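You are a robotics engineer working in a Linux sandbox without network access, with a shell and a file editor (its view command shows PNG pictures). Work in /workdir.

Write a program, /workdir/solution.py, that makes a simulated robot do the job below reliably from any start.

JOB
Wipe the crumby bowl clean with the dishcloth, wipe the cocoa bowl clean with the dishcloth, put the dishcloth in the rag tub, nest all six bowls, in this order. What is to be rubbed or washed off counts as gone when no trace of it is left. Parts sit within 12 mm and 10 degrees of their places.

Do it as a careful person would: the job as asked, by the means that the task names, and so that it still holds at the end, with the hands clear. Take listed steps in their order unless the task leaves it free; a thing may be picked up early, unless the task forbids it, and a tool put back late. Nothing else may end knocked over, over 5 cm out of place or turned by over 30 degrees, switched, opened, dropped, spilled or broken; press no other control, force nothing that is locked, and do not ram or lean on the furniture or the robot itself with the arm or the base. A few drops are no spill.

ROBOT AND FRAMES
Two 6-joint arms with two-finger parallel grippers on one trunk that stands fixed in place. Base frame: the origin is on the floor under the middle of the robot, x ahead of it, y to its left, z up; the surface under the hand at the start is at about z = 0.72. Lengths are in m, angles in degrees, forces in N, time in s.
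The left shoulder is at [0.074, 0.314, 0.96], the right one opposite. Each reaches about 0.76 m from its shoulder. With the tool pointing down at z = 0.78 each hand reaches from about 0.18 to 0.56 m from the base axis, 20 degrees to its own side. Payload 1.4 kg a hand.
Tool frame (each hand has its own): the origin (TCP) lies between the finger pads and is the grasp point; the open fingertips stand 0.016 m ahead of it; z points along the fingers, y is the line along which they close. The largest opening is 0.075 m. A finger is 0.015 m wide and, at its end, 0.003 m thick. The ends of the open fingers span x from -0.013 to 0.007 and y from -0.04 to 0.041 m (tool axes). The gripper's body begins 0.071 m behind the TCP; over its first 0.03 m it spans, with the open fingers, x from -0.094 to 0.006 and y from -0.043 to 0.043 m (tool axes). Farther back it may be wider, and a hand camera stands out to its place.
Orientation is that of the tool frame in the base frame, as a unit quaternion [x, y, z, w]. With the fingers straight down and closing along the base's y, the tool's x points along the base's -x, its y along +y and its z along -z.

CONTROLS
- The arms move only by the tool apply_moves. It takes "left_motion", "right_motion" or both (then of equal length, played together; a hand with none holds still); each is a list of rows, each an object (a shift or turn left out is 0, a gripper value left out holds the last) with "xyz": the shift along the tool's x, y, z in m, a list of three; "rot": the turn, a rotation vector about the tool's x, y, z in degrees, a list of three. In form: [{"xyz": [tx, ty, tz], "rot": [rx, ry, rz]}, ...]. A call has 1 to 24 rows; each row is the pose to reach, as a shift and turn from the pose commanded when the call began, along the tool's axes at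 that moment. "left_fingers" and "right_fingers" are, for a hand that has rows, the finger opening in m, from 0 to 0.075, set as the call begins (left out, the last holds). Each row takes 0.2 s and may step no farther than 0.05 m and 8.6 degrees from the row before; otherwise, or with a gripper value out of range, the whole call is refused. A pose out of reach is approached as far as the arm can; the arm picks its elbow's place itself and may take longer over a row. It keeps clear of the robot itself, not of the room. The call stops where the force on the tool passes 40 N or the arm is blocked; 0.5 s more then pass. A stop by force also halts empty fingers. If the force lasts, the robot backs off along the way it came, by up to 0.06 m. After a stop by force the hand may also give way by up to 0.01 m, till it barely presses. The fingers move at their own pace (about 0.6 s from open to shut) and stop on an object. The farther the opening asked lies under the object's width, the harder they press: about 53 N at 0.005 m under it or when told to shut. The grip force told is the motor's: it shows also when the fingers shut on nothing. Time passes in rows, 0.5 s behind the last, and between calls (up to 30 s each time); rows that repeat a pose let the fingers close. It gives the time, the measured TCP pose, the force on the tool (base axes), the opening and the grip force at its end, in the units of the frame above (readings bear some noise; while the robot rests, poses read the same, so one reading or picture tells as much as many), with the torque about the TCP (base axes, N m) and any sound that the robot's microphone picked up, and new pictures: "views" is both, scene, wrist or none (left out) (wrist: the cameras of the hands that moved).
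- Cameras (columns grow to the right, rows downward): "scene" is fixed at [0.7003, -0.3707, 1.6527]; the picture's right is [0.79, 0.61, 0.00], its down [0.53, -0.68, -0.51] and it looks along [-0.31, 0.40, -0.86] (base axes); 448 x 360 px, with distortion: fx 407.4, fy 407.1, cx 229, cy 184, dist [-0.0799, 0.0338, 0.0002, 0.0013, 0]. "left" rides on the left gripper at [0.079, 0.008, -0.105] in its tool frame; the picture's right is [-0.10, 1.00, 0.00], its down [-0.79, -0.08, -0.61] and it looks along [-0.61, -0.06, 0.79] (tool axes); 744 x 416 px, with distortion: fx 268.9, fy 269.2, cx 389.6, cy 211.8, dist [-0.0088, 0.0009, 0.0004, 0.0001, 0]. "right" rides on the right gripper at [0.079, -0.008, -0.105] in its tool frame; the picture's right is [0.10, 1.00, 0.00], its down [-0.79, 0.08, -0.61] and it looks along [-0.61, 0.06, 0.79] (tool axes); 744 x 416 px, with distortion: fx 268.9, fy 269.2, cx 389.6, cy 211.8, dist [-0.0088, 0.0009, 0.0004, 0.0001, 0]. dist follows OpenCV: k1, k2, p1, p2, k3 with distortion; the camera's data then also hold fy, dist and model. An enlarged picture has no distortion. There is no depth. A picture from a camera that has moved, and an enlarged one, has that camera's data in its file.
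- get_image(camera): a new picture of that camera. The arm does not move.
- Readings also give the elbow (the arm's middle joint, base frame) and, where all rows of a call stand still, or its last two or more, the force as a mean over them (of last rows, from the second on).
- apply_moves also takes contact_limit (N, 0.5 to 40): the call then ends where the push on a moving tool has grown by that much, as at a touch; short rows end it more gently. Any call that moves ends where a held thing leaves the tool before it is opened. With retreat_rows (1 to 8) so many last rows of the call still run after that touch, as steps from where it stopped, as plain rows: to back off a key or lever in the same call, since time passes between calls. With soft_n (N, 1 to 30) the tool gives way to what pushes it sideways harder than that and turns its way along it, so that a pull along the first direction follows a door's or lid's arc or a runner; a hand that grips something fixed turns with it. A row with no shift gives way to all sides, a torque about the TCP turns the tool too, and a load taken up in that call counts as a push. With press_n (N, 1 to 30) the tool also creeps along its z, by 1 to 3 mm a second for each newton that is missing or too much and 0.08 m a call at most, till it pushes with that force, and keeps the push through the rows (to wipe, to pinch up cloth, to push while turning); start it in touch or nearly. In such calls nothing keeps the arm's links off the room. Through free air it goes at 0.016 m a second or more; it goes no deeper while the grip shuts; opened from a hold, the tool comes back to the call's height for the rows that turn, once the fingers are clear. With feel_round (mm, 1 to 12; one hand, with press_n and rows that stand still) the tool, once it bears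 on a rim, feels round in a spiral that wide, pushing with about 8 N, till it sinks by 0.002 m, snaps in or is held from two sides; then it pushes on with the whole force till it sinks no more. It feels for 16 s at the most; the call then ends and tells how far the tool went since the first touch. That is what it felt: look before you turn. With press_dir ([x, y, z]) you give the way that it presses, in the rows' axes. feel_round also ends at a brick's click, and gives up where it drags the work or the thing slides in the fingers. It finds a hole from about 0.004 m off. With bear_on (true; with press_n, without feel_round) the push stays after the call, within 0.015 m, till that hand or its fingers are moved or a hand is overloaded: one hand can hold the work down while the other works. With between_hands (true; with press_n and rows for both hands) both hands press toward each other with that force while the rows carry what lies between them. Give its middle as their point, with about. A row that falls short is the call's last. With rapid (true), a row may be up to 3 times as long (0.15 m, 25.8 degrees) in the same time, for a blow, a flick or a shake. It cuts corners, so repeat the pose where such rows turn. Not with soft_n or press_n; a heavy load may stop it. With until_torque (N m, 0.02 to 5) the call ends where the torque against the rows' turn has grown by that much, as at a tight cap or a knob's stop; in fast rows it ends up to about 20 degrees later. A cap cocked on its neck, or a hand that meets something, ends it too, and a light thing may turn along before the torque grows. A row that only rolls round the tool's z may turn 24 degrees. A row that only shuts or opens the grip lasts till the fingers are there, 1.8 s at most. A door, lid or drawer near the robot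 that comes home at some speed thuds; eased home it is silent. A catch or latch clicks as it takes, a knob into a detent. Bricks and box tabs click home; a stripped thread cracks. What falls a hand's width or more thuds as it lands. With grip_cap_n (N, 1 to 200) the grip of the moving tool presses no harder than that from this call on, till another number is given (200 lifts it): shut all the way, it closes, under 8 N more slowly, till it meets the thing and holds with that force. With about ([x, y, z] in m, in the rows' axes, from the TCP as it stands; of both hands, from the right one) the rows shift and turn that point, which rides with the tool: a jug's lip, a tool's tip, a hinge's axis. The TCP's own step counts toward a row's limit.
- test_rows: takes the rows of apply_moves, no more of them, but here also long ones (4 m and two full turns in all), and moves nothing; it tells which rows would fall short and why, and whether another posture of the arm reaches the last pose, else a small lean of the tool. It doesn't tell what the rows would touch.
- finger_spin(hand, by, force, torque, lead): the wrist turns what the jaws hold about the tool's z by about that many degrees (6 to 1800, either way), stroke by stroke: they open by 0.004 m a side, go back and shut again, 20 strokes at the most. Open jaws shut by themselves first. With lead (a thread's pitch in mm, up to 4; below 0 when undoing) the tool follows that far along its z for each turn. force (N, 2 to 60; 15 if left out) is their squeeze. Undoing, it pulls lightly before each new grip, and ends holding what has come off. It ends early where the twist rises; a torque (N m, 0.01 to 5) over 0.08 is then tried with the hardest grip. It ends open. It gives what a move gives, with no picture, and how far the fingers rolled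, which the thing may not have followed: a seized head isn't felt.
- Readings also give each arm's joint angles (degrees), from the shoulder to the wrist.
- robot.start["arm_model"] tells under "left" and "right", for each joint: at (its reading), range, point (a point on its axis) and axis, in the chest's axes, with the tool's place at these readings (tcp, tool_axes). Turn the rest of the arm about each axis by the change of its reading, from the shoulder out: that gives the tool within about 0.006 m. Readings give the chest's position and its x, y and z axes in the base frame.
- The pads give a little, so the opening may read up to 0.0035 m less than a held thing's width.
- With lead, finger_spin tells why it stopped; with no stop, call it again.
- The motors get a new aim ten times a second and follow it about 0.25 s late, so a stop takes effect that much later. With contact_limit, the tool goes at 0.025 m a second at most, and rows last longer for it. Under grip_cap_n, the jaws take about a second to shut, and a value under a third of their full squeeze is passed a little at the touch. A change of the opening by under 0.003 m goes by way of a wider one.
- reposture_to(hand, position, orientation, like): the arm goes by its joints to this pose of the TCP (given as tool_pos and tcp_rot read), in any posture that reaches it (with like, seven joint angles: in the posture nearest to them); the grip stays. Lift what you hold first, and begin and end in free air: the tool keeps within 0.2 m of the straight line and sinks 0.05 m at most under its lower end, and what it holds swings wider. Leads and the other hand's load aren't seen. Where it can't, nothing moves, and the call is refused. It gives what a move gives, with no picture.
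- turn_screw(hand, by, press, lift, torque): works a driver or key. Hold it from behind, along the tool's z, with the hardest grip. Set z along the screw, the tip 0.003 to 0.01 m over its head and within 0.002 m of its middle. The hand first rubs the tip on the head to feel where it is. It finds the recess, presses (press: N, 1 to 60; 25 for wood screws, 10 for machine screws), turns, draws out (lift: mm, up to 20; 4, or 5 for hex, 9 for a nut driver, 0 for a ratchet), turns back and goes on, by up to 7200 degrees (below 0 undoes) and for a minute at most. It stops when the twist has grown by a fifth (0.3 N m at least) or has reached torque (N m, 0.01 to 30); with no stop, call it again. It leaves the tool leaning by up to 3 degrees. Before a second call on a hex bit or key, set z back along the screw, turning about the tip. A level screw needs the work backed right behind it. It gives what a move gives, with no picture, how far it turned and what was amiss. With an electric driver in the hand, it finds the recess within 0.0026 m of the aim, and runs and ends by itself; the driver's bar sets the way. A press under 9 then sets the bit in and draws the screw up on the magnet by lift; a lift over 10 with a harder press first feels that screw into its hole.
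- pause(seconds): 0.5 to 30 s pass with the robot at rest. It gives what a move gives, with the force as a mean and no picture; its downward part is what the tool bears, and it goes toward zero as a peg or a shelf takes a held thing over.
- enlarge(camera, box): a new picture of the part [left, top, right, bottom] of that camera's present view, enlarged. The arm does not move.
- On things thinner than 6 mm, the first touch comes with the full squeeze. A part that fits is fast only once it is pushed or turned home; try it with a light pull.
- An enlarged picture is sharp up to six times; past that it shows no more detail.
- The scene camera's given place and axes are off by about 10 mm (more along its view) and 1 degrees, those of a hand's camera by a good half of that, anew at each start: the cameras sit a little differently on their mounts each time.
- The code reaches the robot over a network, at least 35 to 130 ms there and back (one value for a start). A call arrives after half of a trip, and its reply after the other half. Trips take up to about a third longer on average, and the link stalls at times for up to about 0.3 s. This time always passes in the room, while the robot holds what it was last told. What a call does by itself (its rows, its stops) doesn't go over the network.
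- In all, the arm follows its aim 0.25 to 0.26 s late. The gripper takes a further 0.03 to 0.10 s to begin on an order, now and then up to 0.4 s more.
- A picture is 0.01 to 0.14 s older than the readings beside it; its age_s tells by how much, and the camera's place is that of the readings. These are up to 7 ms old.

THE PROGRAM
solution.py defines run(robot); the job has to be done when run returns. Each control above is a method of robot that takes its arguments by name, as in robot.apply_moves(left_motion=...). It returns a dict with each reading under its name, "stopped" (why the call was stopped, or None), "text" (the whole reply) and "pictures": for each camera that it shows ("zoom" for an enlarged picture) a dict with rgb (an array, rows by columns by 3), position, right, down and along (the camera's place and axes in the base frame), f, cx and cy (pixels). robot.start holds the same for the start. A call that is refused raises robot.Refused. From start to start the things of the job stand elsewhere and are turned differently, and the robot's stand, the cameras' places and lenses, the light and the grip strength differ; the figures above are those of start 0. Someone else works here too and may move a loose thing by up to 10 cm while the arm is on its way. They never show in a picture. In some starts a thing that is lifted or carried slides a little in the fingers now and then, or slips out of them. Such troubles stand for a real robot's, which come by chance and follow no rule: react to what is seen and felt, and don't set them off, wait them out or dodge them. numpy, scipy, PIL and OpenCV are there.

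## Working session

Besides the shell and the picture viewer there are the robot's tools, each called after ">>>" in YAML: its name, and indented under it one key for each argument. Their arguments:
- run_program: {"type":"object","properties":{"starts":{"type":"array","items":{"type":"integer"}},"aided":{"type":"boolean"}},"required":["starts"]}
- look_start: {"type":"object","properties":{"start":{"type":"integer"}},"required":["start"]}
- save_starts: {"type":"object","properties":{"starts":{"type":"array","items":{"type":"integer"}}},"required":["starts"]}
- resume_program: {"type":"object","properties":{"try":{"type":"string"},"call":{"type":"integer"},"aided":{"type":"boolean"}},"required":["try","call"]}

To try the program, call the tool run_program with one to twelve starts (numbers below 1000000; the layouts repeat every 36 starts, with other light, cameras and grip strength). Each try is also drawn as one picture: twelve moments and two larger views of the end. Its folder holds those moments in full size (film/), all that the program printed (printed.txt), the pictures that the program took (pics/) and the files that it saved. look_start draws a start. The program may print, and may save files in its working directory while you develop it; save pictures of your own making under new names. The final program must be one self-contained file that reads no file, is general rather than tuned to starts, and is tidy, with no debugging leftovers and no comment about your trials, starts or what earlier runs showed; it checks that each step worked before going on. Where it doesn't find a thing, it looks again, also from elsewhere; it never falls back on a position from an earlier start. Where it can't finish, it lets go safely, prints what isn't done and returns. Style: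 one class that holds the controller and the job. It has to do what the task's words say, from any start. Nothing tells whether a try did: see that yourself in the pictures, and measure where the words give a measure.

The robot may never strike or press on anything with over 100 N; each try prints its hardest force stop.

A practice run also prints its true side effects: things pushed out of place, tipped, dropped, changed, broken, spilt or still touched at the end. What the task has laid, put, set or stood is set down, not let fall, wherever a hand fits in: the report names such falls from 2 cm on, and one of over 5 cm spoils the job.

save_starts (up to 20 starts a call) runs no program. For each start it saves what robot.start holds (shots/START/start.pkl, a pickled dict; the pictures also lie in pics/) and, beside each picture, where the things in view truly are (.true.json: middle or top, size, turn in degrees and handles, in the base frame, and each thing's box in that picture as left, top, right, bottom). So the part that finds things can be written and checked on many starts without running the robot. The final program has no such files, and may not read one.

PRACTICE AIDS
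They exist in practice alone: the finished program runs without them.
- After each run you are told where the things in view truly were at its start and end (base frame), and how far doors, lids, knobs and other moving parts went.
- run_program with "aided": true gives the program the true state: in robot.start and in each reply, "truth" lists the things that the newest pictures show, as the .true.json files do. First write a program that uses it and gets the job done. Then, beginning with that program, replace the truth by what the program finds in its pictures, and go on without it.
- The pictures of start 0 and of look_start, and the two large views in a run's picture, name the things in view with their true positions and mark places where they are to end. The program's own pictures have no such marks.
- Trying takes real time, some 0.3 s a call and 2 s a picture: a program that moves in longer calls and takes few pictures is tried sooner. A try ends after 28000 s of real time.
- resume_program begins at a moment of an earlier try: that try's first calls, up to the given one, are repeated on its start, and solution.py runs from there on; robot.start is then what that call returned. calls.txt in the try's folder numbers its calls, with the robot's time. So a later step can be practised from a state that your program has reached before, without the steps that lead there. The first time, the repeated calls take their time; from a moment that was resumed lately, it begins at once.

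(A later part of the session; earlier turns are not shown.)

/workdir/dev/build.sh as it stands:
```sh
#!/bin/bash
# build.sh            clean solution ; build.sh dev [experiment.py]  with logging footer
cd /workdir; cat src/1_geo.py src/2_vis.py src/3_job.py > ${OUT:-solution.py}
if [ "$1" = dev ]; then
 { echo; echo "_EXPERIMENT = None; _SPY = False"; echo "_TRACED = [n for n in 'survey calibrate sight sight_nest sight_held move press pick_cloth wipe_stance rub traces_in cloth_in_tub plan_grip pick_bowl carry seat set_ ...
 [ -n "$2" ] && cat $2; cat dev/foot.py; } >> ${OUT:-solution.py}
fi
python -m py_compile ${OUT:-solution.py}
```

>>> run_program:
  starts: [324,325,326,327,328,329,330,331,332,333,334,335]

```text
start 324: the program ran to its end; ended at 256 s after 194 calls; force stops 0; side effects: none; picture: runs/033_start324/film.png
truly, at the start (base frame, m): dishcloth middle [0.315, -0.248, 0.725]; crumby bowl middle [0.463, 0.14, 0.75], turned -90.0 degrees; cocoa bowl middle [0.32, -0.067, 0.747], turned -93.0 degrees; rag tub top [0.597, -0.177, 0.724], turned -101.0 degrees; prep bowl middle [0.33, 0.384, 0.745], turned -85.0 degrees; prep bowl middle [0.529, 0.393, 0.743], turned -55.0 degrees; prep bowl middle [0.281, 0.559, 0.74], turned 157.0 degrees; prep bowl middle [0.293, 0.167, 0.738], turned -86.0 degrees; rag tub middle [0.597, -0.177, 0.758], turned -101.0 degrees
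truly, at the end (base frame, m): dishcloth middle [0.597, -0.177, 0.74]; crumby bowl middle [0.468, 0.14, 0.75], turned -85.0 degrees; cocoa bowl middle [0.469, 0.143, 0.749], turned -95.0 degrees; rag tub top [0.597, -0.177, 0.724], turned -101.0 degrees; prep bowl middle [0.468, 0.142, 0.749], turned -85.0 degrees; prep bowl middle [0.471, 0.142, 0.749], turned -81.0 degrees; prep bowl middle [0.473, 0.145, 0.749], turned 104.0 degrees; prep bowl middle [0.471, 0.14, 0.749], turned -76.0 degrees; pastry box lid flap middle [0.42, -0.541, 0.721], turned to 0.0 degrees (shut 90.0, open 0.0); pastry box left lid wing middle [0.329, -0.634, 0.721], turned to 0.0 degrees (shut 90.0, open 0.0); pastry box lid middle [0.42, -0.636, 0.721], turned to 0.0 degrees (shut 90.0, open 0.0)
truly, parts that move: pastry box lid flap turns from 90 (shut) to 0 (open) degrees: 0 at the start, 0 to 0 on the way, 0 at the end; pastry box lid turns from 90 (shut) to 0 (open) degrees: 0 at the start, 0 to 0 on the way, 0 at the end; pastry box left lid wing turns from 90 (shut) to 0 (open) degrees: 0 at the start, 0 to 0 on the way, 0 at the end; pastry box right lid wing turns from 90 (shut) to 0 (open) degrees: 0 at the start, 0 to 0 on the way, 0 at the end
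All steps are done.

start 325: the program ran to its end; ended at 358 s after 255 calls; force stops 0; side effects: none; picture: runs/033_start325/film.png
truly, at the start (base frame, m): dishcloth middle [0.415, -0.398, 0.725]; crumby bowl middle [0.563, -0.01, 0.75], turned -90.0 degrees; cocoa bowl middle [0.423, -0.229, 0.747], turned -86.0 degrees; rag tub top [0.745, -0.249, 0.724], turned -127.0 degrees; prep bowl middle [0.398, 0.196, 0.745], turned -93.0 degrees; prep bowl middle [0.603, 0.244, 0.743], turned 166.0 degrees; prep bowl middle [0.388, 0.411, 0.74], turned 35.0 degrees; prep bowl middle [0.367, -0.025, 0.738], turned -70.0 degrees
truly, at the end (base frame, m): dishcloth middle [0.747, -0.243, 0.735]; crumby bowl middle [0.562, -0.01, 0.75], turned -90.0 degrees; cocoa bowl middle [0.562, -0.007, 0.749], turned -84.0 degrees; rag tub top [0.745, -0.249, 0.724], turned -127.0 degrees; prep bowl middle [0.563, -0.004, 0.749], turned -86.0 degrees; prep bowl middle [0.561, -0.005, 0.749], turned 173.0 degrees; prep bowl middle [0.558, -0.006, 0.749], turned -5.0 degrees; prep bowl middle [0.559, -0.006, 0.749], turned -69.0 degrees
truly, parts that move: pastry box lid flap turns from 90 (shut) to 0 (open) degrees: 0 at the start, 0 to 0 on the way, 0 at the end; pastry box lid turns from 90 (shut) to 0 (open) degrees: 0 at the start, 0 to 0 on the way, 0 at the end; pastry box left lid wing turns from 90 (shut) to 0 (open) degrees: 0 at the start, 0 to 0 on the way, 0 at the end; pastry box right lid wing turns from 90 (shut) to 0 (open) degrees: 0 at the start, 0 to 0 on the way, 0 at the end
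All steps are done.

start 326: the program ran to its end; ended at 327 s after 232 calls; force stops 0; side effects: none; picture: runs/033_start326/film.png
truly, at the start (base frame, m): dishcloth middle [0.415, -0.398, 0.725]; crumby bowl middle [0.563, -0.01, 0.75], turned -90.0 degrees; cocoa bowl middle [0.421, -0.231, 0.747], turned -93.0 degrees; rag tub top [0.736, -0.295, 0.724], turned -72.0 degrees; prep bowl middle [0.445, 0.186, 0.745], turned -93.0 degrees; prep bowl middle [0.8, 0.214, 0.743], turned -128.0 degrees; prep bowl middle [0.442, 0.38, 0.74], turned -35.0 degrees; prep bowl middle [0.379, 0.024, 0.738], turned -81.0 degrees
truly, at the end (base frame, m): dishcloth middle [0.741, -0.293, 0.736]; crumby bowl middle [0.58, -0.022, 0.75], turned -59.0 degrees; cocoa bowl middle [0.581, -0.023, 0.749], turned -70.0 degrees; rag tub top [0.736, -0.295, 0.724], turned -72.0 degrees; prep bowl middle [0.579, -0.022, 0.749], turned -93.0 degrees; prep bowl middle [0.575, -0.02, 0.749], turned -124.0 degrees; prep bowl middle [0.578, -0.023, 0.749], turned -83.0 degrees; prep bowl middle [0.575, -0.026, 0.749], turned -90.0 degrees
truly, parts that move: pastry box lid flap turns from 90 (shut) to 0 (open) degrees: 0 at the start, 0 to 0 on the way, 0 at the end; pastry box left lid wing turns from 90 (shut) to 0 (open) degrees: 0 at the start, 0 to 0 on the way, 0 at the end; pastry box lid turns from 90 (shut) to 0 (open) degrees: 0 at the start, 0 to 0 on the way, 0 at the end
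All steps are done.

start 327: the program ran to its end; ended at 304 s after 219 calls; force stops 0; side effects: none; picture: runs/033_start327/film.png
truly, at the start (base frame, m): dishcloth middle [0.365, -0.398, 0.725]; crumby bowl middle [0.513, -0.01, 0.75], turned -90.0 degrees; cocoa bowl middle [0.367, -0.231, 0.747], turned -87.0 degrees; rag tub top [0.645, -0.308, 0.724], turned -117.0 degrees; prep bowl middle [0.38, 0.186, 0.745], turned -91.0 degrees; prep bowl middle [0.56, 0.25, 0.743], turned 97.0 degrees; prep bowl middle [0.35, 0.376, 0.74], turned -39.0 degrees; prep bowl middle [0.337, 0.002, 0.738], turned -89.0 degrees; rag tub middle [0.645, -0.308, 0.758], turned -117.0 degrees
truly, at the end (base frame, m): dishcloth middle [0.647, -0.303, 0.736]; crumby bowl middle [0.53, -0.022, 0.75], turned -77.0 degrees; cocoa bowl middle [0.527, -0.022, 0.749], turned -84.0 degrees; rag tub top [0.645, -0.308, 0.724], turned -117.0 degrees; prep bowl middle [0.53, -0.021, 0.749], turned -110.0 degrees; prep bowl middle [0.531, -0.025, 0.749], turned 101.0 degrees; prep bowl middle [0.533, -0.03, 0.749], turned -126.0 degrees; prep bowl middle [0.535, -0.025, 0.749], turned -95.0 degrees
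truly, parts that move: pastry box lid flap turns from 90 (shut) to 0 (open) degrees: 0 at the start, 0 to 0 on the way, 0 at the end; pastry box left lid wing turns from 90 (shut) to 0 (open) degrees: 0 at the start, 0 to 0 on the way, 0 at the end; pastry box lid turns from 90 (shut) to 0 (open) degrees: 0 at the start, 0 to 0 on the way, 0 at the end; pastry box right lid wing turns from 90 (shut) to 0 (open) degrees: 0 at the start, 0 to 0 on the way, 0 at the end
All steps are done.

start 328: the program ran to its end; ended at 288 s after 210 calls; force stops 0; side effects: none; picture: runs/033_start328/film.png
truly, at the start (base frame, m): dishcloth middle [0.365, -0.298, 0.725]; crumby bowl middle [0.513, 0.09, 0.75], turned -90.0 degrees; cocoa bowl middle [0.37, -0.112, 0.747], turned -90.0 degrees; rag tub top [0.612, -0.201, 0.724], turned -82.0 degrees; prep bowl middle [0.37, 0.28, 0.745], turned -90.0 degrees; prep bowl middle [0.69, 0.321, 0.743], turned 24.0 degrees; prep bowl middle [0.343, 0.469, 0.74], turned -154.0 degrees; prep bowl middle [0.329, 0.049, 0.738], turned -98.0 degrees; rag tub middle [0.612, -0.201, 0.758], turned -82.0 degrees
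truly, at the end (base frame, m): dishcloth middle [0.61, -0.202, 0.738]; crumby bowl middle [0.525, 0.078, 0.75], turned -68.0 degrees; cocoa bowl middle [0.522, 0.078, 0.749], turned -95.0 degrees; rag tub top [0.612, -0.201, 0.724], turned -82.0 degrees; prep bowl middle [0.523, 0.078, 0.749], turned -109.0 degrees; prep bowl middle [0.523, 0.076, 0.749], turned 19.0 degrees; prep bowl middle [0.525, 0.078, 0.749], turned -173.0 degrees; prep bowl middle [0.525, 0.083, 0.749], turned -99.0 degrees; pastry box lid flap middle [0.47, -0.591, 0.721], turned to 0.0 degrees (shut 90.0, open 0.0); pastry box left lid wing middle [0.379, -0.684, 0.721], turned to 0.0 degrees (shut 90.0, open 0.0)
truly, parts that move: pastry box lid flap turns from 90 (shut) to 0 (open) degrees: 0 at the start, 0 to 0 on the way, 0 at the end; pastry box left lid wing turns from 90 (shut) to 0 (open) degrees: 0 at the start, 0 to 0 on the way, 0 at the end; pastry box lid turns from 90 (shut) to 0 (open) degrees: 0 at the start, 0 to 0 on the way, 0 at the end; pastry box right lid wing turns from 90 (shut) to 0 (open) degrees: 0 at the start, 0 to 0 on the way, 0 at the end
All steps are done.

start 329: the program ran to its end; ended at 300 s after 223 calls; force stops 0; side effects: none; picture: runs/033_start329/film.png
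truly, at the start (base frame, m): dishcloth middle [0.315, -0.298, 0.725]; crumby bowl middle [0.463, 0.09, 0.75], turned -90.0 degrees; cocoa bowl middle [0.332, -0.11, 0.747], turned -90.0 degrees; rag tub top [0.532, -0.199, 0.724], turned -105.0 degrees; prep bowl middle [0.318, 0.326, 0.745], turned -74.0 degrees; prep bowl middle [0.515, 0.347, 0.743], turned 177.0 degrees; prep bowl middle [0.37, 0.507, 0.74], turned -101.0 degrees; prep bowl middle [0.294, 0.092, 0.738], turned -90.0 degrees; rag tub middle [0.532, -0.199, 0.758], turned -105.0 degrees
truly, at the end (base frame, m): dishcloth middle [0.534, -0.199, 0.736]; crumby bowl middle [0.462, 0.089, 0.75], turned -89.0 degrees; cocoa bowl middle [0.464, 0.094, 0.749], turned -89.0 degrees; rag tub top [0.532, -0.199, 0.724], turned -105.0 degrees; prep bowl middle [0.461, 0.092, 0.749], turned -72.0 degrees; prep bowl middle [0.465, 0.09, 0.749], turned -180.0 degrees; prep bowl middle [0.466, 0.091, 0.749], turned -163.0 degrees; prep bowl middle [0.465, 0.09, 0.749], turned 106.0 degrees; pastry box lid flap middle [0.42, -0.591, 0.721], turned to 0.0 degrees (shut 90.0, open 0.0); pastry box left lid wing middle [0.329, -0.684, 0.721], turned to 0.0 degrees (shut 90.0, open 0.0); rag tub middle [0.532, -0.199, 0.758], turned -105.0 degrees
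truly, parts that move: pastry box lid flap turns from 90 (shut) to 0 (open) degrees: 0 at the start, 0 to 0 on the way, 0 at the end; pastry box lid turns from 90 (shut) to 0 (open) degrees: 0 at the start, 0 to 0 on the way, 0 at the end; pastry box left lid wing turns from 90 (shut) to 0 (open) degrees: 0 at the start, 0 to 0 on the way, 0 at the end; pastry box right lid wing turns from 90 (shut) to 0 (open) degrees: 0 at the start, 0 to 0 on the way, 0 at the end
All steps are done.

start 330: the program ran to its end; ended at 279 s after 211 calls; force stops 0; side effects: none; picture: runs/033_start330/film.png
truly, at the start (base frame, m): dishcloth middle [0.365, -0.348, 0.725]; crumby bowl middle [0.513, 0.04, 0.75], turned -90.0 degrees; cocoa bowl middle [0.372, -0.183, 0.747], turned -85.0 degrees; rag tub top [0.65, -0.193, 0.724], turned -102.0 degrees; prep bowl middle [0.382, 0.239, 0.745], turned -87.0 degrees; prep bowl middle [0.651, 0.276, 0.743], turned 54.0 degrees; prep bowl middle [0.329, 0.443, 0.74], turned -16.0 degrees; prep bowl middle [0.318, -0.008, 0.738], turned -94.0 degrees; rag tub middle [0.65, -0.193, 0.758], turned -102.0 degrees
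truly, at the end (base frame, m): dishcloth middle [0.649, -0.189, 0.737]; crumby bowl middle [0.521, 0.005, 0.75], turned -87.0 degrees; cocoa bowl middle [0.525, 0.008, 0.749], turned -87.0 degrees; rag tub top [0.65, -0.193, 0.724], turned -102.0 degrees; prep bowl middle [0.523, 0.004, 0.749], turned -86.0 degrees; prep bowl middle [0.518, 0.003, 0.749], turned 54.0 degrees; prep bowl middle [0.523, 0.005, 0.749], turned -77.0 degrees; prep bowl middle [0.526, 0.001, 0.749], turned -78.0 degrees
truly, parts that move: pastry box lid flap turns from 90 (shut) to 0 (open) degrees: 0 at the start, 0 to 0 on the way, 0 at the end; pastry box left lid wing turns from 90 (shut) to 0 (open) degrees: 0 at the start, 0 to 0 on the way, 0 at the end; pastry box lid turns from 90 (shut) to 0 (open) degrees: 0 at the start, 0 to 0 on the way, 0 at the end; pastry box right lid wing turns from 90 (shut) to 0 (open) degrees: 0 at the start, 0 to 0 on the way, 0 at the end
All steps are done.

start 331: the program ran to its end; ended at 418 s after 289 calls; force stops 0; side effects: none; picture: runs/033_start331/film.png
truly, at the start (base frame, m): dishcloth middle [0.415, -0.248, 0.725]; crumby bowl middle [0.563, 0.14, 0.75], turned -90.0 degrees; cocoa bowl middle [0.415, -0.072, 0.747], turned -90.0 degrees; rag tub top [0.683, -0.105, 0.724], turned -103.0 degrees; prep bowl middle [0.398, 0.334, 0.745], turned -90.0 degrees; prep bowl middle [0.663, 0.432, 0.743], turned 167.0 degrees; prep bowl middle [0.476, 0.531, 0.74], turned 166.0 degrees; prep bowl middle [0.38, 0.087, 0.738], turned -92.0 degrees
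truly, at the end (base frame, m): dishcloth middle [0.691, -0.102, 0.738]; crumby bowl middle [0.436, 0.145, 0.75], turned -27.0 degrees; cocoa bowl middle [0.441, 0.146, 0.749], turned -90.0 degrees; rag tub top [0.683, -0.105, 0.724], turned -103.0 degrees; prep bowl middle [0.44, 0.145, 0.749], turned -107.0 degrees; prep bowl middle [0.436, 0.147, 0.749], turned 153.0 degrees; prep bowl middle [0.439, 0.146, 0.749], turned 125.0 degrees; prep bowl middle [0.444, 0.146, 0.749], turned -82.0 degrees; pastry box left lid wing middle [0.429, -0.634, 0.721], turned to 0.0 degrees (shut 90.0, open 0.0); pastry box lid flap middle [0.52, -0.541, 0.721], turned to 0.0 degrees (shut 90.0, open 0.0)
truly, parts that move: pastry box lid flap turns from 90 (shut) to 0 (open) degrees: 0 at the start, 0 to 0 on the way, 0 at the end; pastry box left lid wing turns from 90 (shut) to 0 (open) degrees: 0 at the start, 0 to 0 on the way, 0 at the end; pastry box lid turns from 90 (shut) to 0 (open) degrees: 0 at the start, 0 to 0 on the way, 0 at the end; pastry box right lid wing turns from 90 (shut) to 0 (open) degrees: 0 at the start, 0 to 0 on the way, 0 at the end
All steps are done.

start 332: the program ran to its end; ended at 344 s after 263 calls; force stops 0; side effects: none; picture: runs/033_start332/film.png
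truly, at the start (base frame, m): dishcloth middle [0.415, -0.298, 0.725]; crumby bowl middle [0.563, 0.09, 0.75], turned -90.0 degrees; cocoa bowl middle [0.416, -0.116, 0.747], turned -90.0 degrees; rag tub top [0.705, -0.187, 0.724], turned -86.0 degrees; prep bowl middle [0.466, 0.294, 0.745], turned -94.0 degrees; prep bowl middle [0.794, 0.249, 0.743], turned 47.0 degrees; prep bowl middle [0.466, 0.464, 0.74], turned 18.0 degrees; prep bowl middle [0.391, 0.064, 0.738], turned -84.0 degrees
truly, at the end (base frame, m): dishcloth middle [0.71, -0.185, 0.74]; crumby bowl middle [0.501, 0.088, 0.75], turned -68.0 degrees; cocoa bowl middle [0.503, 0.089, 0.749], turned -85.0 degrees; rag tub top [0.705, -0.187, 0.724], turned -86.0 degrees; prep bowl middle [0.505, 0.089, 0.749], turned -104.0 degrees; prep bowl middle [0.5, 0.086, 0.749], turned 53.0 degrees; prep bowl middle [0.501, 0.086, 0.749], turned -29.0 degrees; prep bowl middle [0.501, 0.085, 0.749], turned -93.0 degrees
truly, parts that move: pastry box lid flap turns from 90 (shut) to 0 (open) degrees: 0 at the start, 0 to 0 on the way, 0 at the end; pastry box left lid wing turns from 90 (shut) to 0 (open) degrees: 0 at the start, 0 to 0 on the way, 0 at the end; pastry box lid turns from 90 (shut) to 0 (open) degrees: 0 at the start, 0 to 0 on the way, 0 at the end; pastry box right lid wing turns from 90 (shut) to 0 (open) degrees: 0 at the start, 0 to 0 on the way, 0 at the end
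All steps are done.

start 333: the program ran to its end; ended at 855 s after 546 calls; force stops 0; side effects: none; picture: runs/033_start333/film.png
truly, at the start (base frame, m): dishcloth middle [0.415, -0.398, 0.725]; crumby bowl middle [0.563, -0.01, 0.75], turned -90.0 degrees; cocoa bowl middle [0.429, -0.219, 0.747], turned -91.0 degrees; rag tub top [0.71, -0.314, 0.724], turned -85.0 degrees; prep bowl middle [0.419, 0.203, 0.745], turned -100.0 degrees; prep bowl middle [0.652, 0.218, 0.743], turned 5.0 degrees; prep bowl middle [0.478, 0.397, 0.74], turned 115.0 degrees; prep bowl middle [0.372, 0.021, 0.738], turned -85.0 degrees
truly, at the end (base frame, m): dishcloth middle [0.712, -0.31, 0.734]; crumby bowl middle [0.542, -0.032, 0.75], turned -94.0 degrees; cocoa bowl middle [0.537, -0.029, 0.749], turned -87.0 degrees; rag tub top [0.71, -0.314, 0.724], turned -85.0 degrees; prep bowl middle [0.539, -0.028, 0.749], turned -117.0 degrees; prep bowl middle [0.543, -0.032, 0.749], turned 7.0 degrees; prep bowl middle [0.548, -0.033, 0.749], turned 72.0 degrees; prep bowl middle [0.489, -0.023, 0.79], turned -123.0 degrees
truly, parts that move: pastry box lid flap turns from 90 (shut) to 0 (open) degrees: 0 at the start, 0 to 0 on the way, 0 at the end; pastry box left lid wing turns from 90 (shut) to 0 (open) degrees: 0 at the start, 0 to 0 on the way, 0 at the end; pastry box lid turns from 90 (shut) to 0 (open) degrees: 0 at the start, 0 to 0 on the way, 0 at the end; pastry box right lid wing turns from 90 (shut) to 0 (open) degrees: 0 at the start, 0 to 0 on the way, 0 at the end
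Stopped: the tiny prep bowl does not sit in the nest.
Not done, or not seen to be done: nest the bowls.

start 334: the program ran to its end; ended at 256 s after 192 calls; force stops 0; side effects: none; picture: runs/033_start334/film.png
truly, at the start (base frame, m): dishcloth middle [0.265, -0.348, 0.725]; crumby bowl middle [0.413, 0.04, 0.75], turned -90.0 degrees; cocoa bowl middle [0.275, -0.171, 0.747], turned -91.0 degrees; rag tub top [0.488, -0.174, 0.724], turned -92.0 degrees; prep bowl middle [0.245, 0.251, 0.745], turned -91.0 degrees; prep bowl middle [0.539, 0.369, 0.743], turned -71.0 degrees; prep bowl middle [0.277, 0.472, 0.74], turned -134.0 degrees; prep bowl middle [0.207, 0.041, 0.738], turned -85.0 degrees; rag tub middle [0.488, -0.174, 0.758], turned -92.0 degrees
truly, at the end (base frame, m): dishcloth middle [0.487, -0.172, 0.735]; crumby bowl middle [0.414, 0.041, 0.75], turned -90.0 degrees; cocoa bowl middle [0.414, 0.043, 0.749], turned -153.0 degrees; rag tub top [0.488, -0.174, 0.724], turned -92.0 degrees; prep bowl middle [0.413, 0.042, 0.749], turned -71.0 degrees; prep bowl middle [0.414, 0.04, 0.749], turned -72.0 degrees; prep bowl middle [0.418, 0.041, 0.749], turned 153.0 degrees; prep bowl middle [0.415, 0.038, 0.749], turned -3.0 degrees; rag tub middle [0.488, -0.174, 0.758], turned -92.0 degrees; pastry box lid flap middle [0.37, -0.641, 0.721], turned to 0.0 degrees (shut 90.0, open 0.0)
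truly, parts that move: pastry box lid flap turns from 90 (shut) to 0 (open) degrees: 0 at the start, 0 to 0 on the way, 0 at the end; pastry box left lid wing turns from 90 (shut) to 0 (open) degrees: 0 at the start, 0 to 0 on the way, 0 at the end; pastry box lid turns from 90 (shut) to 0 (open) degrees: 0 at the start, 0 to 0 on the way, 0 at the end; pastry box right lid wing turns from 90 (shut) to 0 (open) degrees: 0 at the start, 0 to 0 on the way, 0 at the end
All steps are done.

start 335: the program ran to its end; ended at 259 s after 199 calls; force stops 0; side effects: none; picture: runs/033_start335/film.png
truly, at the start (base frame, m): dishcloth middle [0.315, -0.398, 0.725]; crumby bowl middle [0.463, -0.01, 0.75], turned -90.0 degrees; cocoa bowl middle [0.327, -0.219, 0.747], turned -92.0 degrees; rag tub top [0.569, -0.31, 0.724], turned -84.0 degrees; prep bowl middle [0.316, 0.186, 0.745], turned -94.0 degrees; prep bowl middle [0.549, 0.194, 0.743], turned -173.0 degrees; prep bowl middle [0.329, 0.375, 0.74], turned -50.0 degrees; prep bowl middle [0.288, -0.02, 0.738], turned -89.0 degrees; rag tub middle [0.569, -0.31, 0.758], turned -84.0 degrees; empty tray trolley middle [0.5, 0.82, 0.937], turned 0.0 degrees
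truly, at the end (base frame, m): dishcloth middle [0.568, -0.305, 0.736]; crumby bowl middle [0.485, -0.022, 0.75], turned -88.0 degrees; cocoa bowl middle [0.488, -0.021, 0.749], turned -93.0 degrees; rag tub top [0.569, -0.31, 0.724], turned -84.0 degrees; prep bowl middle [0.486, -0.024, 0.749], turned -37.0 degrees; prep bowl middle [0.484, -0.022, 0.749], turned -174.0 degrees; prep bowl middle [0.484, -0.019, 0.749], turned -127.0 degrees; prep bowl middle [0.483, -0.023, 0.749], turned -60.0 degrees; rag tub middle [0.569, -0.31, 0.758], turned -84.0 degrees
truly, parts that move: pastry box lid flap turns from 90 (shut) to 0 (open) degrees: 0 at the start, 0 to 0 on the way, 0 at the end; pastry box left lid wing turns from 90 (shut) to 0 (open) degrees: 0 at the start, 0 to 0 on the way, 0 at the end; pastry box lid turns from 90 (shut) to 0 (open) degrees: 0 at the start, 0 to 0 on the way, 0 at the end; pastry box right lid wing turns from 90 (shut) to 0 (open) degrees: 0 at the start, 0 to 0 on the way, 0 at the end
All steps are done.
```

```bash
cd /workdir; grep -n -i "stop\|left the\|thud" runs/033_start333/calls.txt | cut -c1-200 | head -20; sed -n '150,260p' runs/033_start333/calls.txt | cut -c1-110 | awk '{printf "%s | ", $0} NR%2==0{print ""}'
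```

```text
150 241.1 s apply_moves | 151 241.2 s get_image | 
152 242.7 s apply_moves | 153 243.5 s apply_moves | 
154 244.9 s apply_moves | 155 246.3 s apply_moves | 
156 246.4 s get_image | 157 248.8 s apply_moves | 
158 251.0 s apply_moves | 159 252.4 s apply_moves | 
160 252.5 s get_image | 161 254.1 s apply_moves | 
162 254.2 s get_image | 163 255.8 s apply_moves | 
164 255.9 s get_image | 165 257.2 s apply_moves | 
166 257.3 s get_image | 167 258.4 s apply_moves | 
168 259.4 s apply_moves | 169 260.5 s apply_moves | 
170 261.7 s apply_moves | 171 262.9 s apply_moves | 
172 265.1 s apply_moves | 173 266.4 s apply_moves | 
174 266.5 s get_image | 175 271.8 s apply_moves | 
176 271.9 s get_image | 177 273.2 s apply_moves | 
178 273.2 s get_image | 179 274.8 s apply_moves | 
180 276.2 s apply_moves | 181 277.6 s apply_moves | 
182 277.7 s get_image | 183 279.9 s apply_moves | 
184 281.9 s apply_moves | 185 283.7 s apply_moves | 
186 284.7 s apply_moves | 187 284.9 s get_image | 
188 286.1 s apply_moves | 189 286.2 s get_image | 
190 287.7 s apply_moves | 191 287.9 s get_image | 
192 289.1 s apply_moves | 193 289.2 s get_image | 
194 290.1 s apply_moves | 195 291.2 s apply_moves | 
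196 292.2 s apply_moves | 197 293.8 s apply_moves | 
198 295.0 s apply_moves | 199 297.0 s apply_moves | 
200 298.8 s apply_moves | 201 298.9 s get_image | 
202 304.6 s apply_moves | 203 307.2 s apply_moves | 
204 307.3 s get_image | 205 308.7 s apply_moves | 
206 308.9 s get_image | 207 310.5 s apply_moves | 
208 311.7 s apply_moves | 209 313.1 s apply_moves | 
210 313.2 s get_image | 211 315.2 s apply_moves | 
212 317.2 s apply_moves | 213 318.2 s apply_moves | 
214 319.7 s apply_moves | 215 319.8 s get_image | 
216 327.2 s apply_moves | 217 327.3 s get_image | 
218 334.6 s apply_moves | 219 334.7 s get_image | 
220 341.9 s apply_moves | 221 342.0 s get_image | 
222 343.6 s apply_moves | 223 343.7 s get_image | 
224 346.8 s apply_moves | 225 348.1 s apply_moves | 
226 348.2 s get_image | 227 349.9 s apply_moves | 
228 350.1 s get_image | 229 354.7 s apply_moves | 
230 354.8 s get_image | 231 356.9 s apply_moves | 
232 357.0 s get_image | 233 361.2 s apply_moves | 
234 364.6 s apply_moves | 235 364.7 s get_image | 
236 366.8 s apply_moves | 237 366.9 s get_image | 
238 371.1 s apply_moves | 239 371.2 s get_image | 
240 372.8 s apply_moves | 241 372.9 s get_image | 
242 376.8 s apply_moves | 243 379.0 s apply_moves | 
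244 379.1 s get_image | 245 380.8 s apply_moves | 
246 380.9 s get_image | 247 385.0 s apply_moves | 
248 385.1 s get_image | 249 388.3 s apply_moves | 
250 388.4 s get_image | 251 390.8 s apply_moves | 
252 393.6 s apply_moves | 253 394.0 s get_image | 
254 397.2 s apply_moves | 255 397.3 s get_image | 
256 400.1 s apply_moves | 257 403.4 s apply_moves | 
258 403.5 s get_image | 259 404.5 s apply_moves | 
260 405.9 s apply_moves | 
```

View /workdir/runs/033_start333/film.png

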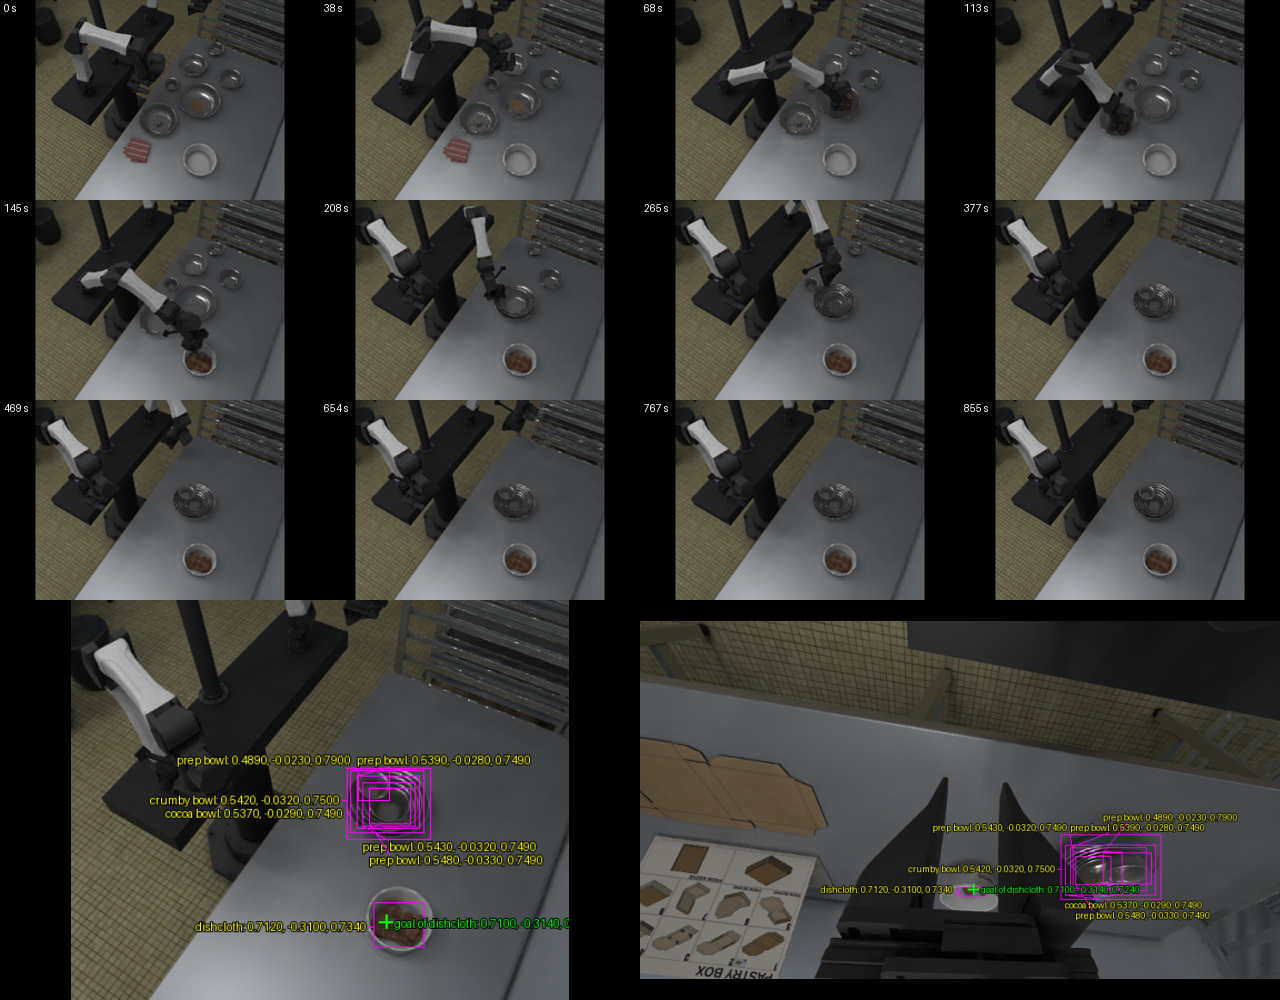

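```bash
cd /workdir && OMP_NUM_THREADS=1 python dev/rl.py 033_start333 2 204 206 210 215 217 219 221 223
```

```text
(no output)
```

View /workdir/dev/a.png

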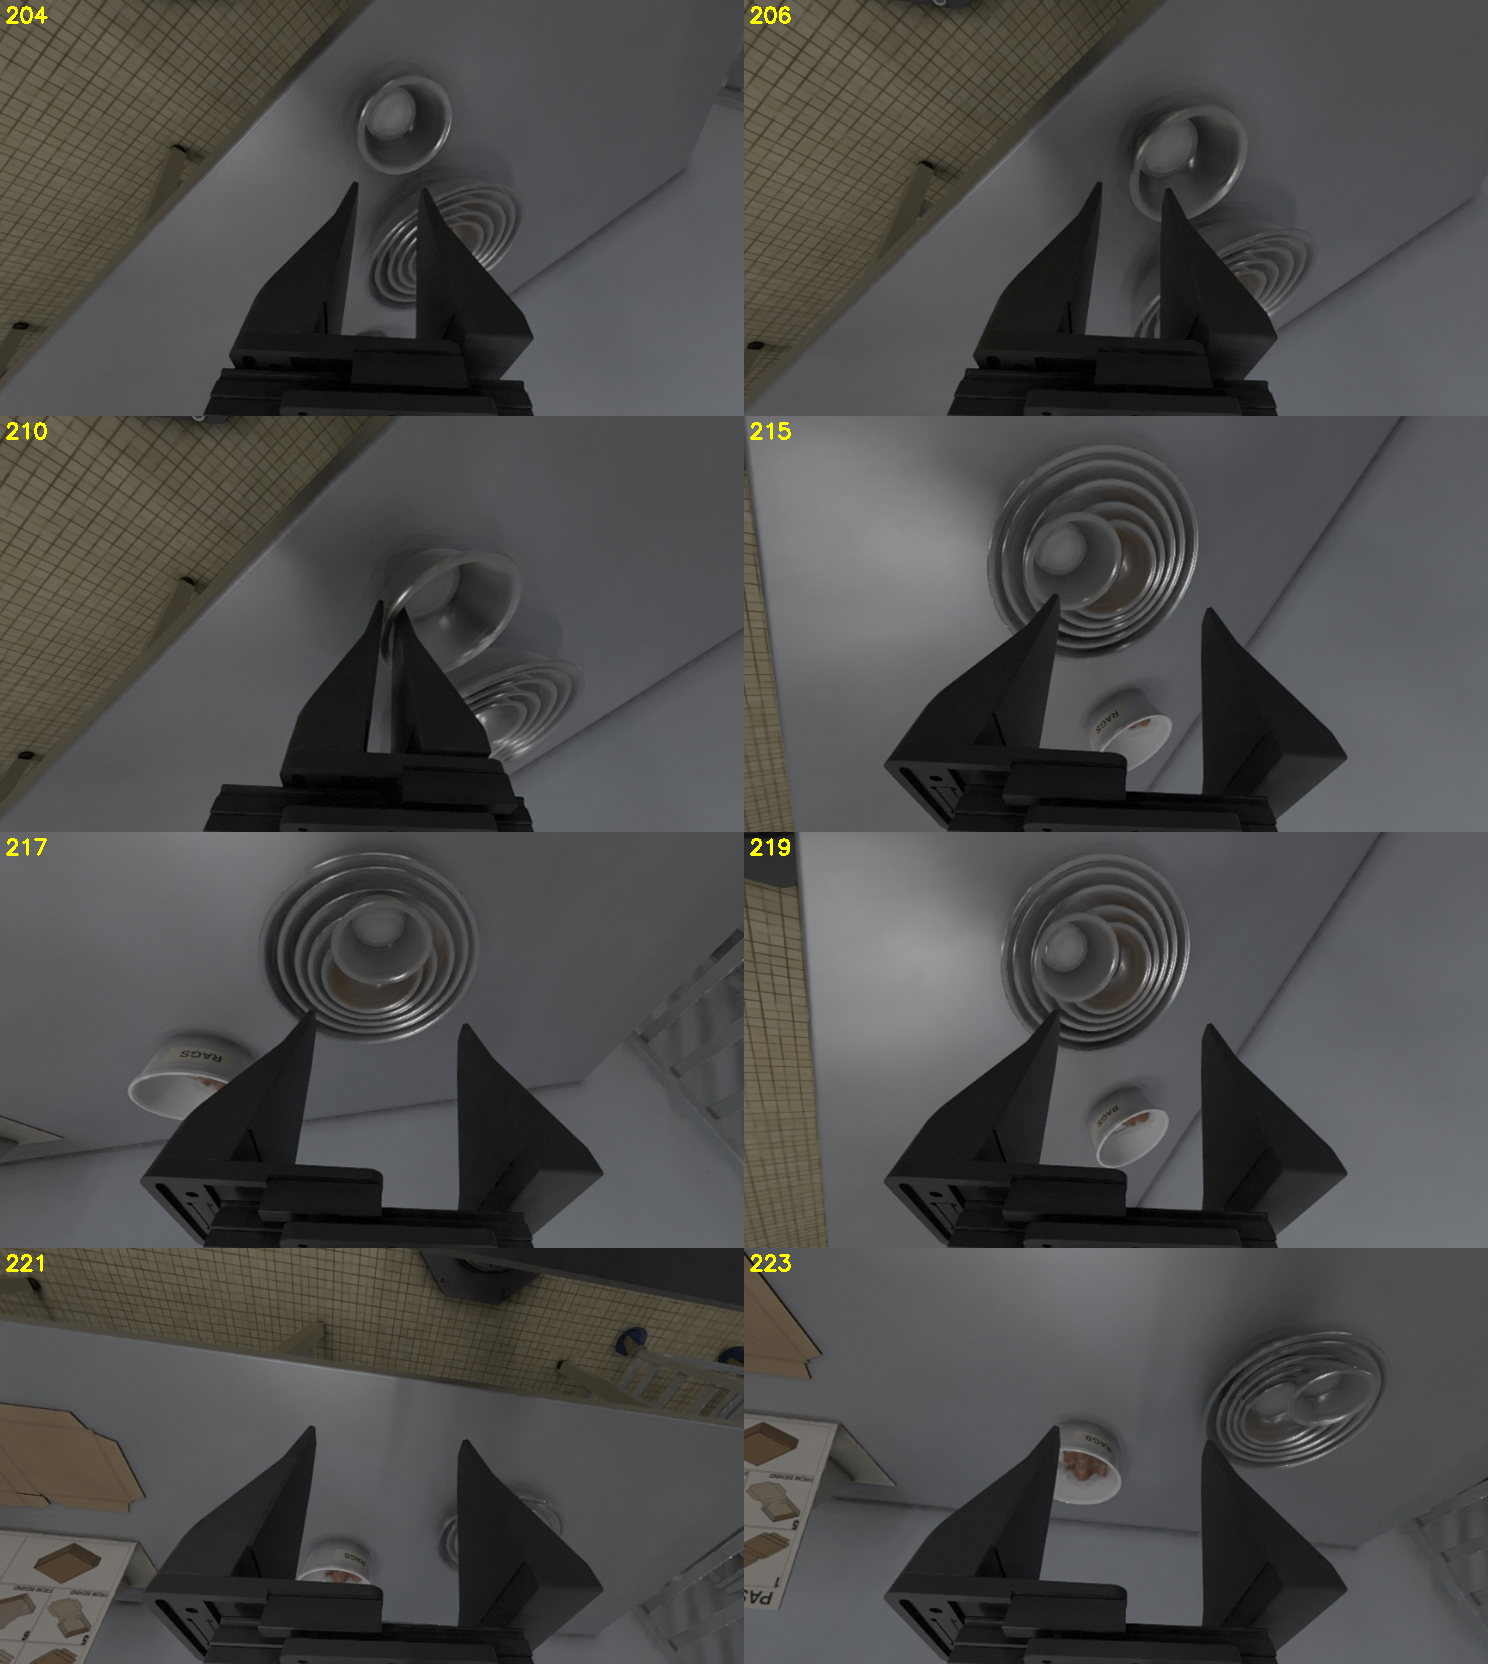

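```bash
cd /workdir; python - <<'E'
import glob,re
n=0
for f in sorted(glob.glob('runs/0[123]*/dbg.txt')):
    if int(f[5:8])<16: continue
    L=open(f).read().split('\n'); n+=1
    for i,l in enumerate(L):
        if ('held thing' in l and not any('let_go' in x for x in L[max(0,i-4):i+2])) or 'SOUND' in l or ' secure ' in l:
            print(f[5:17],l[:170],'||',L[i+1][:90])
print(n)
E
cat dev/x_nest.py
```

```text
019_start108 156 !! stopped in row 7 (left hand): the held thing left the tool; the commanded pose is now the measured one || 155-156 t237 move left -> False err[-108.3, 334.4, -0.8] z0.8447 w0.0 
019_start108 156-156 t237 secure left -> False  || 156-157 t238 move left -> True err[0.8, 0.0, 0.2] z0.8949 w0.0 
030_start146 92-93 t160 secure right -> False  || 93-94 t163 move right -> False err[35.0, 65.5, -20.6] z0.9732 w0.0022 
030_start146 98 !! stopped in row 4 (right hand): the held thing left the tool; the commanded pose is now the measured one || 96-98 t169 move right -> False err[13.2, -11.2, 28.4] z0.8223 w0.0 
031_start243 186-186 t266 secure left -> False  || 187 !! stopped in row 2 (left hand): the held thing left the tool; the commanded pose is n
031_start243 187 !! stopped in row 2 (left hand): the held thing left the tool; the commanded pose is now the measured one || 186-187 t267 move left -> False err[1.2, 0.4, -43.3] z0.8673 w0.0 
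101
def _nest(job):
    try:
        job.survey(VESSELS + (CLOTH,))
        job.nest_bowls()
    except (RuntimeError, job.robot.Refused) as trouble:
        print('STOP', trouble)
    job.clear_hands()
_EXPERIMENT = _nest
_SPY = True
```

```bash
cd /workdir && awk -F'[- ]' '$1>=84 && $1<=108' runs/030_start146/dbg.txt | cut -c1-190; echo; awk -F'[- ]' '$1>=180 && $1<=194' runs/031_start243/dbg.txt | cut -c1-190; echo;  awk -F'[- ]' '$1>=152 && $1<=162' runs/019_start108/dbg.txt | cut -c1-190
```

```text
84-84 t152 sight cocoa bowl -> fit[416.2, -222.5, 777.2] tilt[-2.1, 4.3] s0.82 v0.86 err[-4.8, 8.5, 5.2] E9,-0.7,3.8
84-85 t153 move right -> True err[-3.2, -3.4, -2.4] z0.8009 w0.0381 
86-86 t153 sight cocoa bowl -> fit[413.2, -221.4, 782.9] tilt[-2.4, 2.8] s0.80 v0.64 err[-7.8, 9.6, 10.9] E10,-1.3,3.4
86-87 t155 move right -> True err[2.0, 2.0, 1.3] z0.7765 w0.0381 
87-88 t156 move right -> True err[-1.0, 0.0, -1.5] z0.7737 w0.0381 
89-90 t158 move right -> True err[-2.6, 0.8, 1.2] z0.8007 w0.0075 
91-91 t158 sight_held right -> None p[-8.5, 0.1, -6.6] a[-30.5, -0.1] w0.0075 F56.7
91-92 t160 move right -> False err[-103.7, -131.4, 3.1] z0.8664 w0.0051 
91-92 t160 carry right -> False 
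93-93 t160 sight_held right -> None p[-8.5, 0.1, -6.6] a[-30.5, -0.1] w0.0051 F56.7
92-93 t160 secure right -> False 
93-94 t163 move right -> False err[35.0, 65.5, -20.6] z0.9732 w0.0022 
93-94 t163 carry right -> False 
94-95 t164 move right -> True err[-4.6, 1.6, -3.3] z0.9905 w0.0022 
94-95 t164 carry right -> True 
95-96 t166 move right -> True err[5.2, 1.3, 3.2] z0.91 w0.0022 
98 !! stopped in row 4 (right hand): the held thing left the tool; the commanded pose is now the measured one
96-98 t169 move right -> False err[13.2, -11.2, 28.4] z0.8223 w0.0 
98-99 t170 move right -> True err[-2.6, 0.0, -0.2] z0.7937 w0.0 
99-100 t171 move right -> True err[1.0, -1.7, -0.4] z0.7893 w0.0 
100-101 t172 let_go right 0.009 -> None TRUE [0.575, 0.008] 
101-102 t173 move right -> True err[3.9, 3.9, 4.5] z0.8024 w0.0097 
102-103 t176 move right -> True err[1.6, -0.4, 0.4] z0.8623 w0.0097 
96-103 t176 set_down right -> None TRUE [0.575, 0.008] 
95-103 t176 stand right -> None 
93-103 t176 put_aside right -> None 
103-103 t176 plan_grip cocoa bowl -> (right, 3.142, 1, 0.506) 
103-104 t177 move right -> True err[0.3, -1.5, -1.5] z0.861 w0.0378 
105-105 t177 sight cocoa bowl -> fit[487.0, -252.4, 782.4] tilt[-1.4, 3.7] s0.95 v0.58 err[-4.0, 3.6, 10.4] E10,-1.4,3.5
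105-106 t178 move right -> True err[-3.2, -1.0, -1.5] z0.8069 w0.0378 
107-107 t178 sight cocoa bowl -> fit[486.4, -254.1, 783.3] tilt[-0.5, 3.5] s0.86 v0.63 err[-4.6, 1.9, 11.3] E11,-1.0,3.5
107-108 t180 move right -> True err[1.5, 1.7, 0.3] z0.776 w0.0378 
103-111 t182 pick_bowl cocoa bowl right 3.142 1 0.506 -> True 
103-129 t201 transfer cocoa bowl -> True 

180-180 t259 sight medium prep bowl -> fit[710.5, 306.9, 765.2] tilt[-1.6, 1.1] s0.66 v0.83 err[0.5, -0.1, 1.2] E-1,-1.7,1.2
180-181 t261 move left -> True err[-3.8, 0.7, -3.0] z0.757 w0.0382 
181-182 t261 move left -> True err[0.6, -0.5, 0.0] z0.76 w0.0382 
183-184 t264 move left -> True err[-6.7, 0.9, -13.4] z0.7715 w0.006 
185-185 t264 sight_held left -> None p[-9.6, 0.7, -2.8] a[-27.7, 1.3] w0.006 F49.7
185-186 t266 move left -> False err[214.1, 164.7, 12.7] z0.8606 w0.0 
185-186 t266 carry left -> False 
186-186 t266 secure left -> False 
187 !! stopped in row 2 (left hand): the held thing left the tool; the commanded pose is now the measured one
186-187 t267 move left -> False err[1.2, 0.4, -43.3] z0.8673 w0.0 
186-187 t267 put_aside left -> None 
187-187 t267 plan_grip medium prep bowl -> (left, 2.618, 1, 0.559) 
187-188 t269 move left -> True err[-2.9, -0.0, -5.0] z0.8501 w0.0381 
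189-189 t269 sight medium prep bowl -> fit[656.2, 288.7, 759.4] tilt[-1.4, 1.0] s0.78 v0.95 err[2.2, 0.7, -4.6] E-2,-1.6,1.1
189-190 t271 move left -> True err[-0.8, -0.3, -5.0] z0.7827 w0.0381 
191-191 t271 sight medium prep bowl -> fit[659.2, 287.1, 759.2] tilt[-1.5, 0.6] s0.70 v0.83 err[5.2, -0.9, -4.8] E-3,-1.5,0.9
191-192 t272 move left -> True err[0.2, -0.3, 3.5] z0.7572 w0.0381 
192-193 t273 move left -> True err[3.4, 1.9, 1.3] z0.755 w0.0381 
193-194 t274 move left -> True err[2.6, -0.0, 1.7] z0.7554 w0.0381 
187-197 t277 pick_bowl medium prep bowl left 2.618 1 0.559 -> True 
187-213 t295 transfer medium prep bowl -> True 

153-154 t234 move left -> True err[3.0, 0.9, 0.4] z0.7819 w0.0071 
155-155 t234 sight_held left -> None p[-8.4, -0.8, -2.2] a[20.0, -0.1] w0.0071 F52.8
156 !! stopped in row 7 (left hand): the held thing left the tool; the commanded pose is now the measured one
155-156 t237 move left -> False err[-108.3, 334.4, -0.8] z0.8447 w0.0 
155-156 t237 carry left -> False 
156-156 t237 secure left -> False 
156-157 t238 move left -> True err[0.8, 0.0, 0.2] z0.8949 w0.0 
156-157 t238 put_aside left -> None 
157-157 t238 plan_grip small prep bowl -> (left, 4.974, -1, 0.367) 
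157-158 t239 move left -> True err[-1.0, -0.6, -0.9] z0.8568 w0.0379 
159-159 t239 sight small prep bowl -> fit[319.3, 490.9, 762.5] tilt[-0.3, -2.0] s0.75 v0.92 err[0.3, -2.1, 4.0] E2,-0.4,-1.8
159-160 t241 move left -> True err[1.2, 0.7, 0.1] z0.7971 w0.0379 
161-161 t241 sight small prep bowl -> fit[317.6, 492.4, 761.2] tilt[-0.4, -1.4] s0.81 v0.85 err[-1.4, -0.6, 2.7] E2,-0.4,-1.7
161-162 t243 move left -> True err[0.8, -0.1, 0.6] z0.7592 w0.0379 
157-165 t245 pick_bowl small prep bowl -> left 
157-181 t264 transfer small prep bowl -> True 
```

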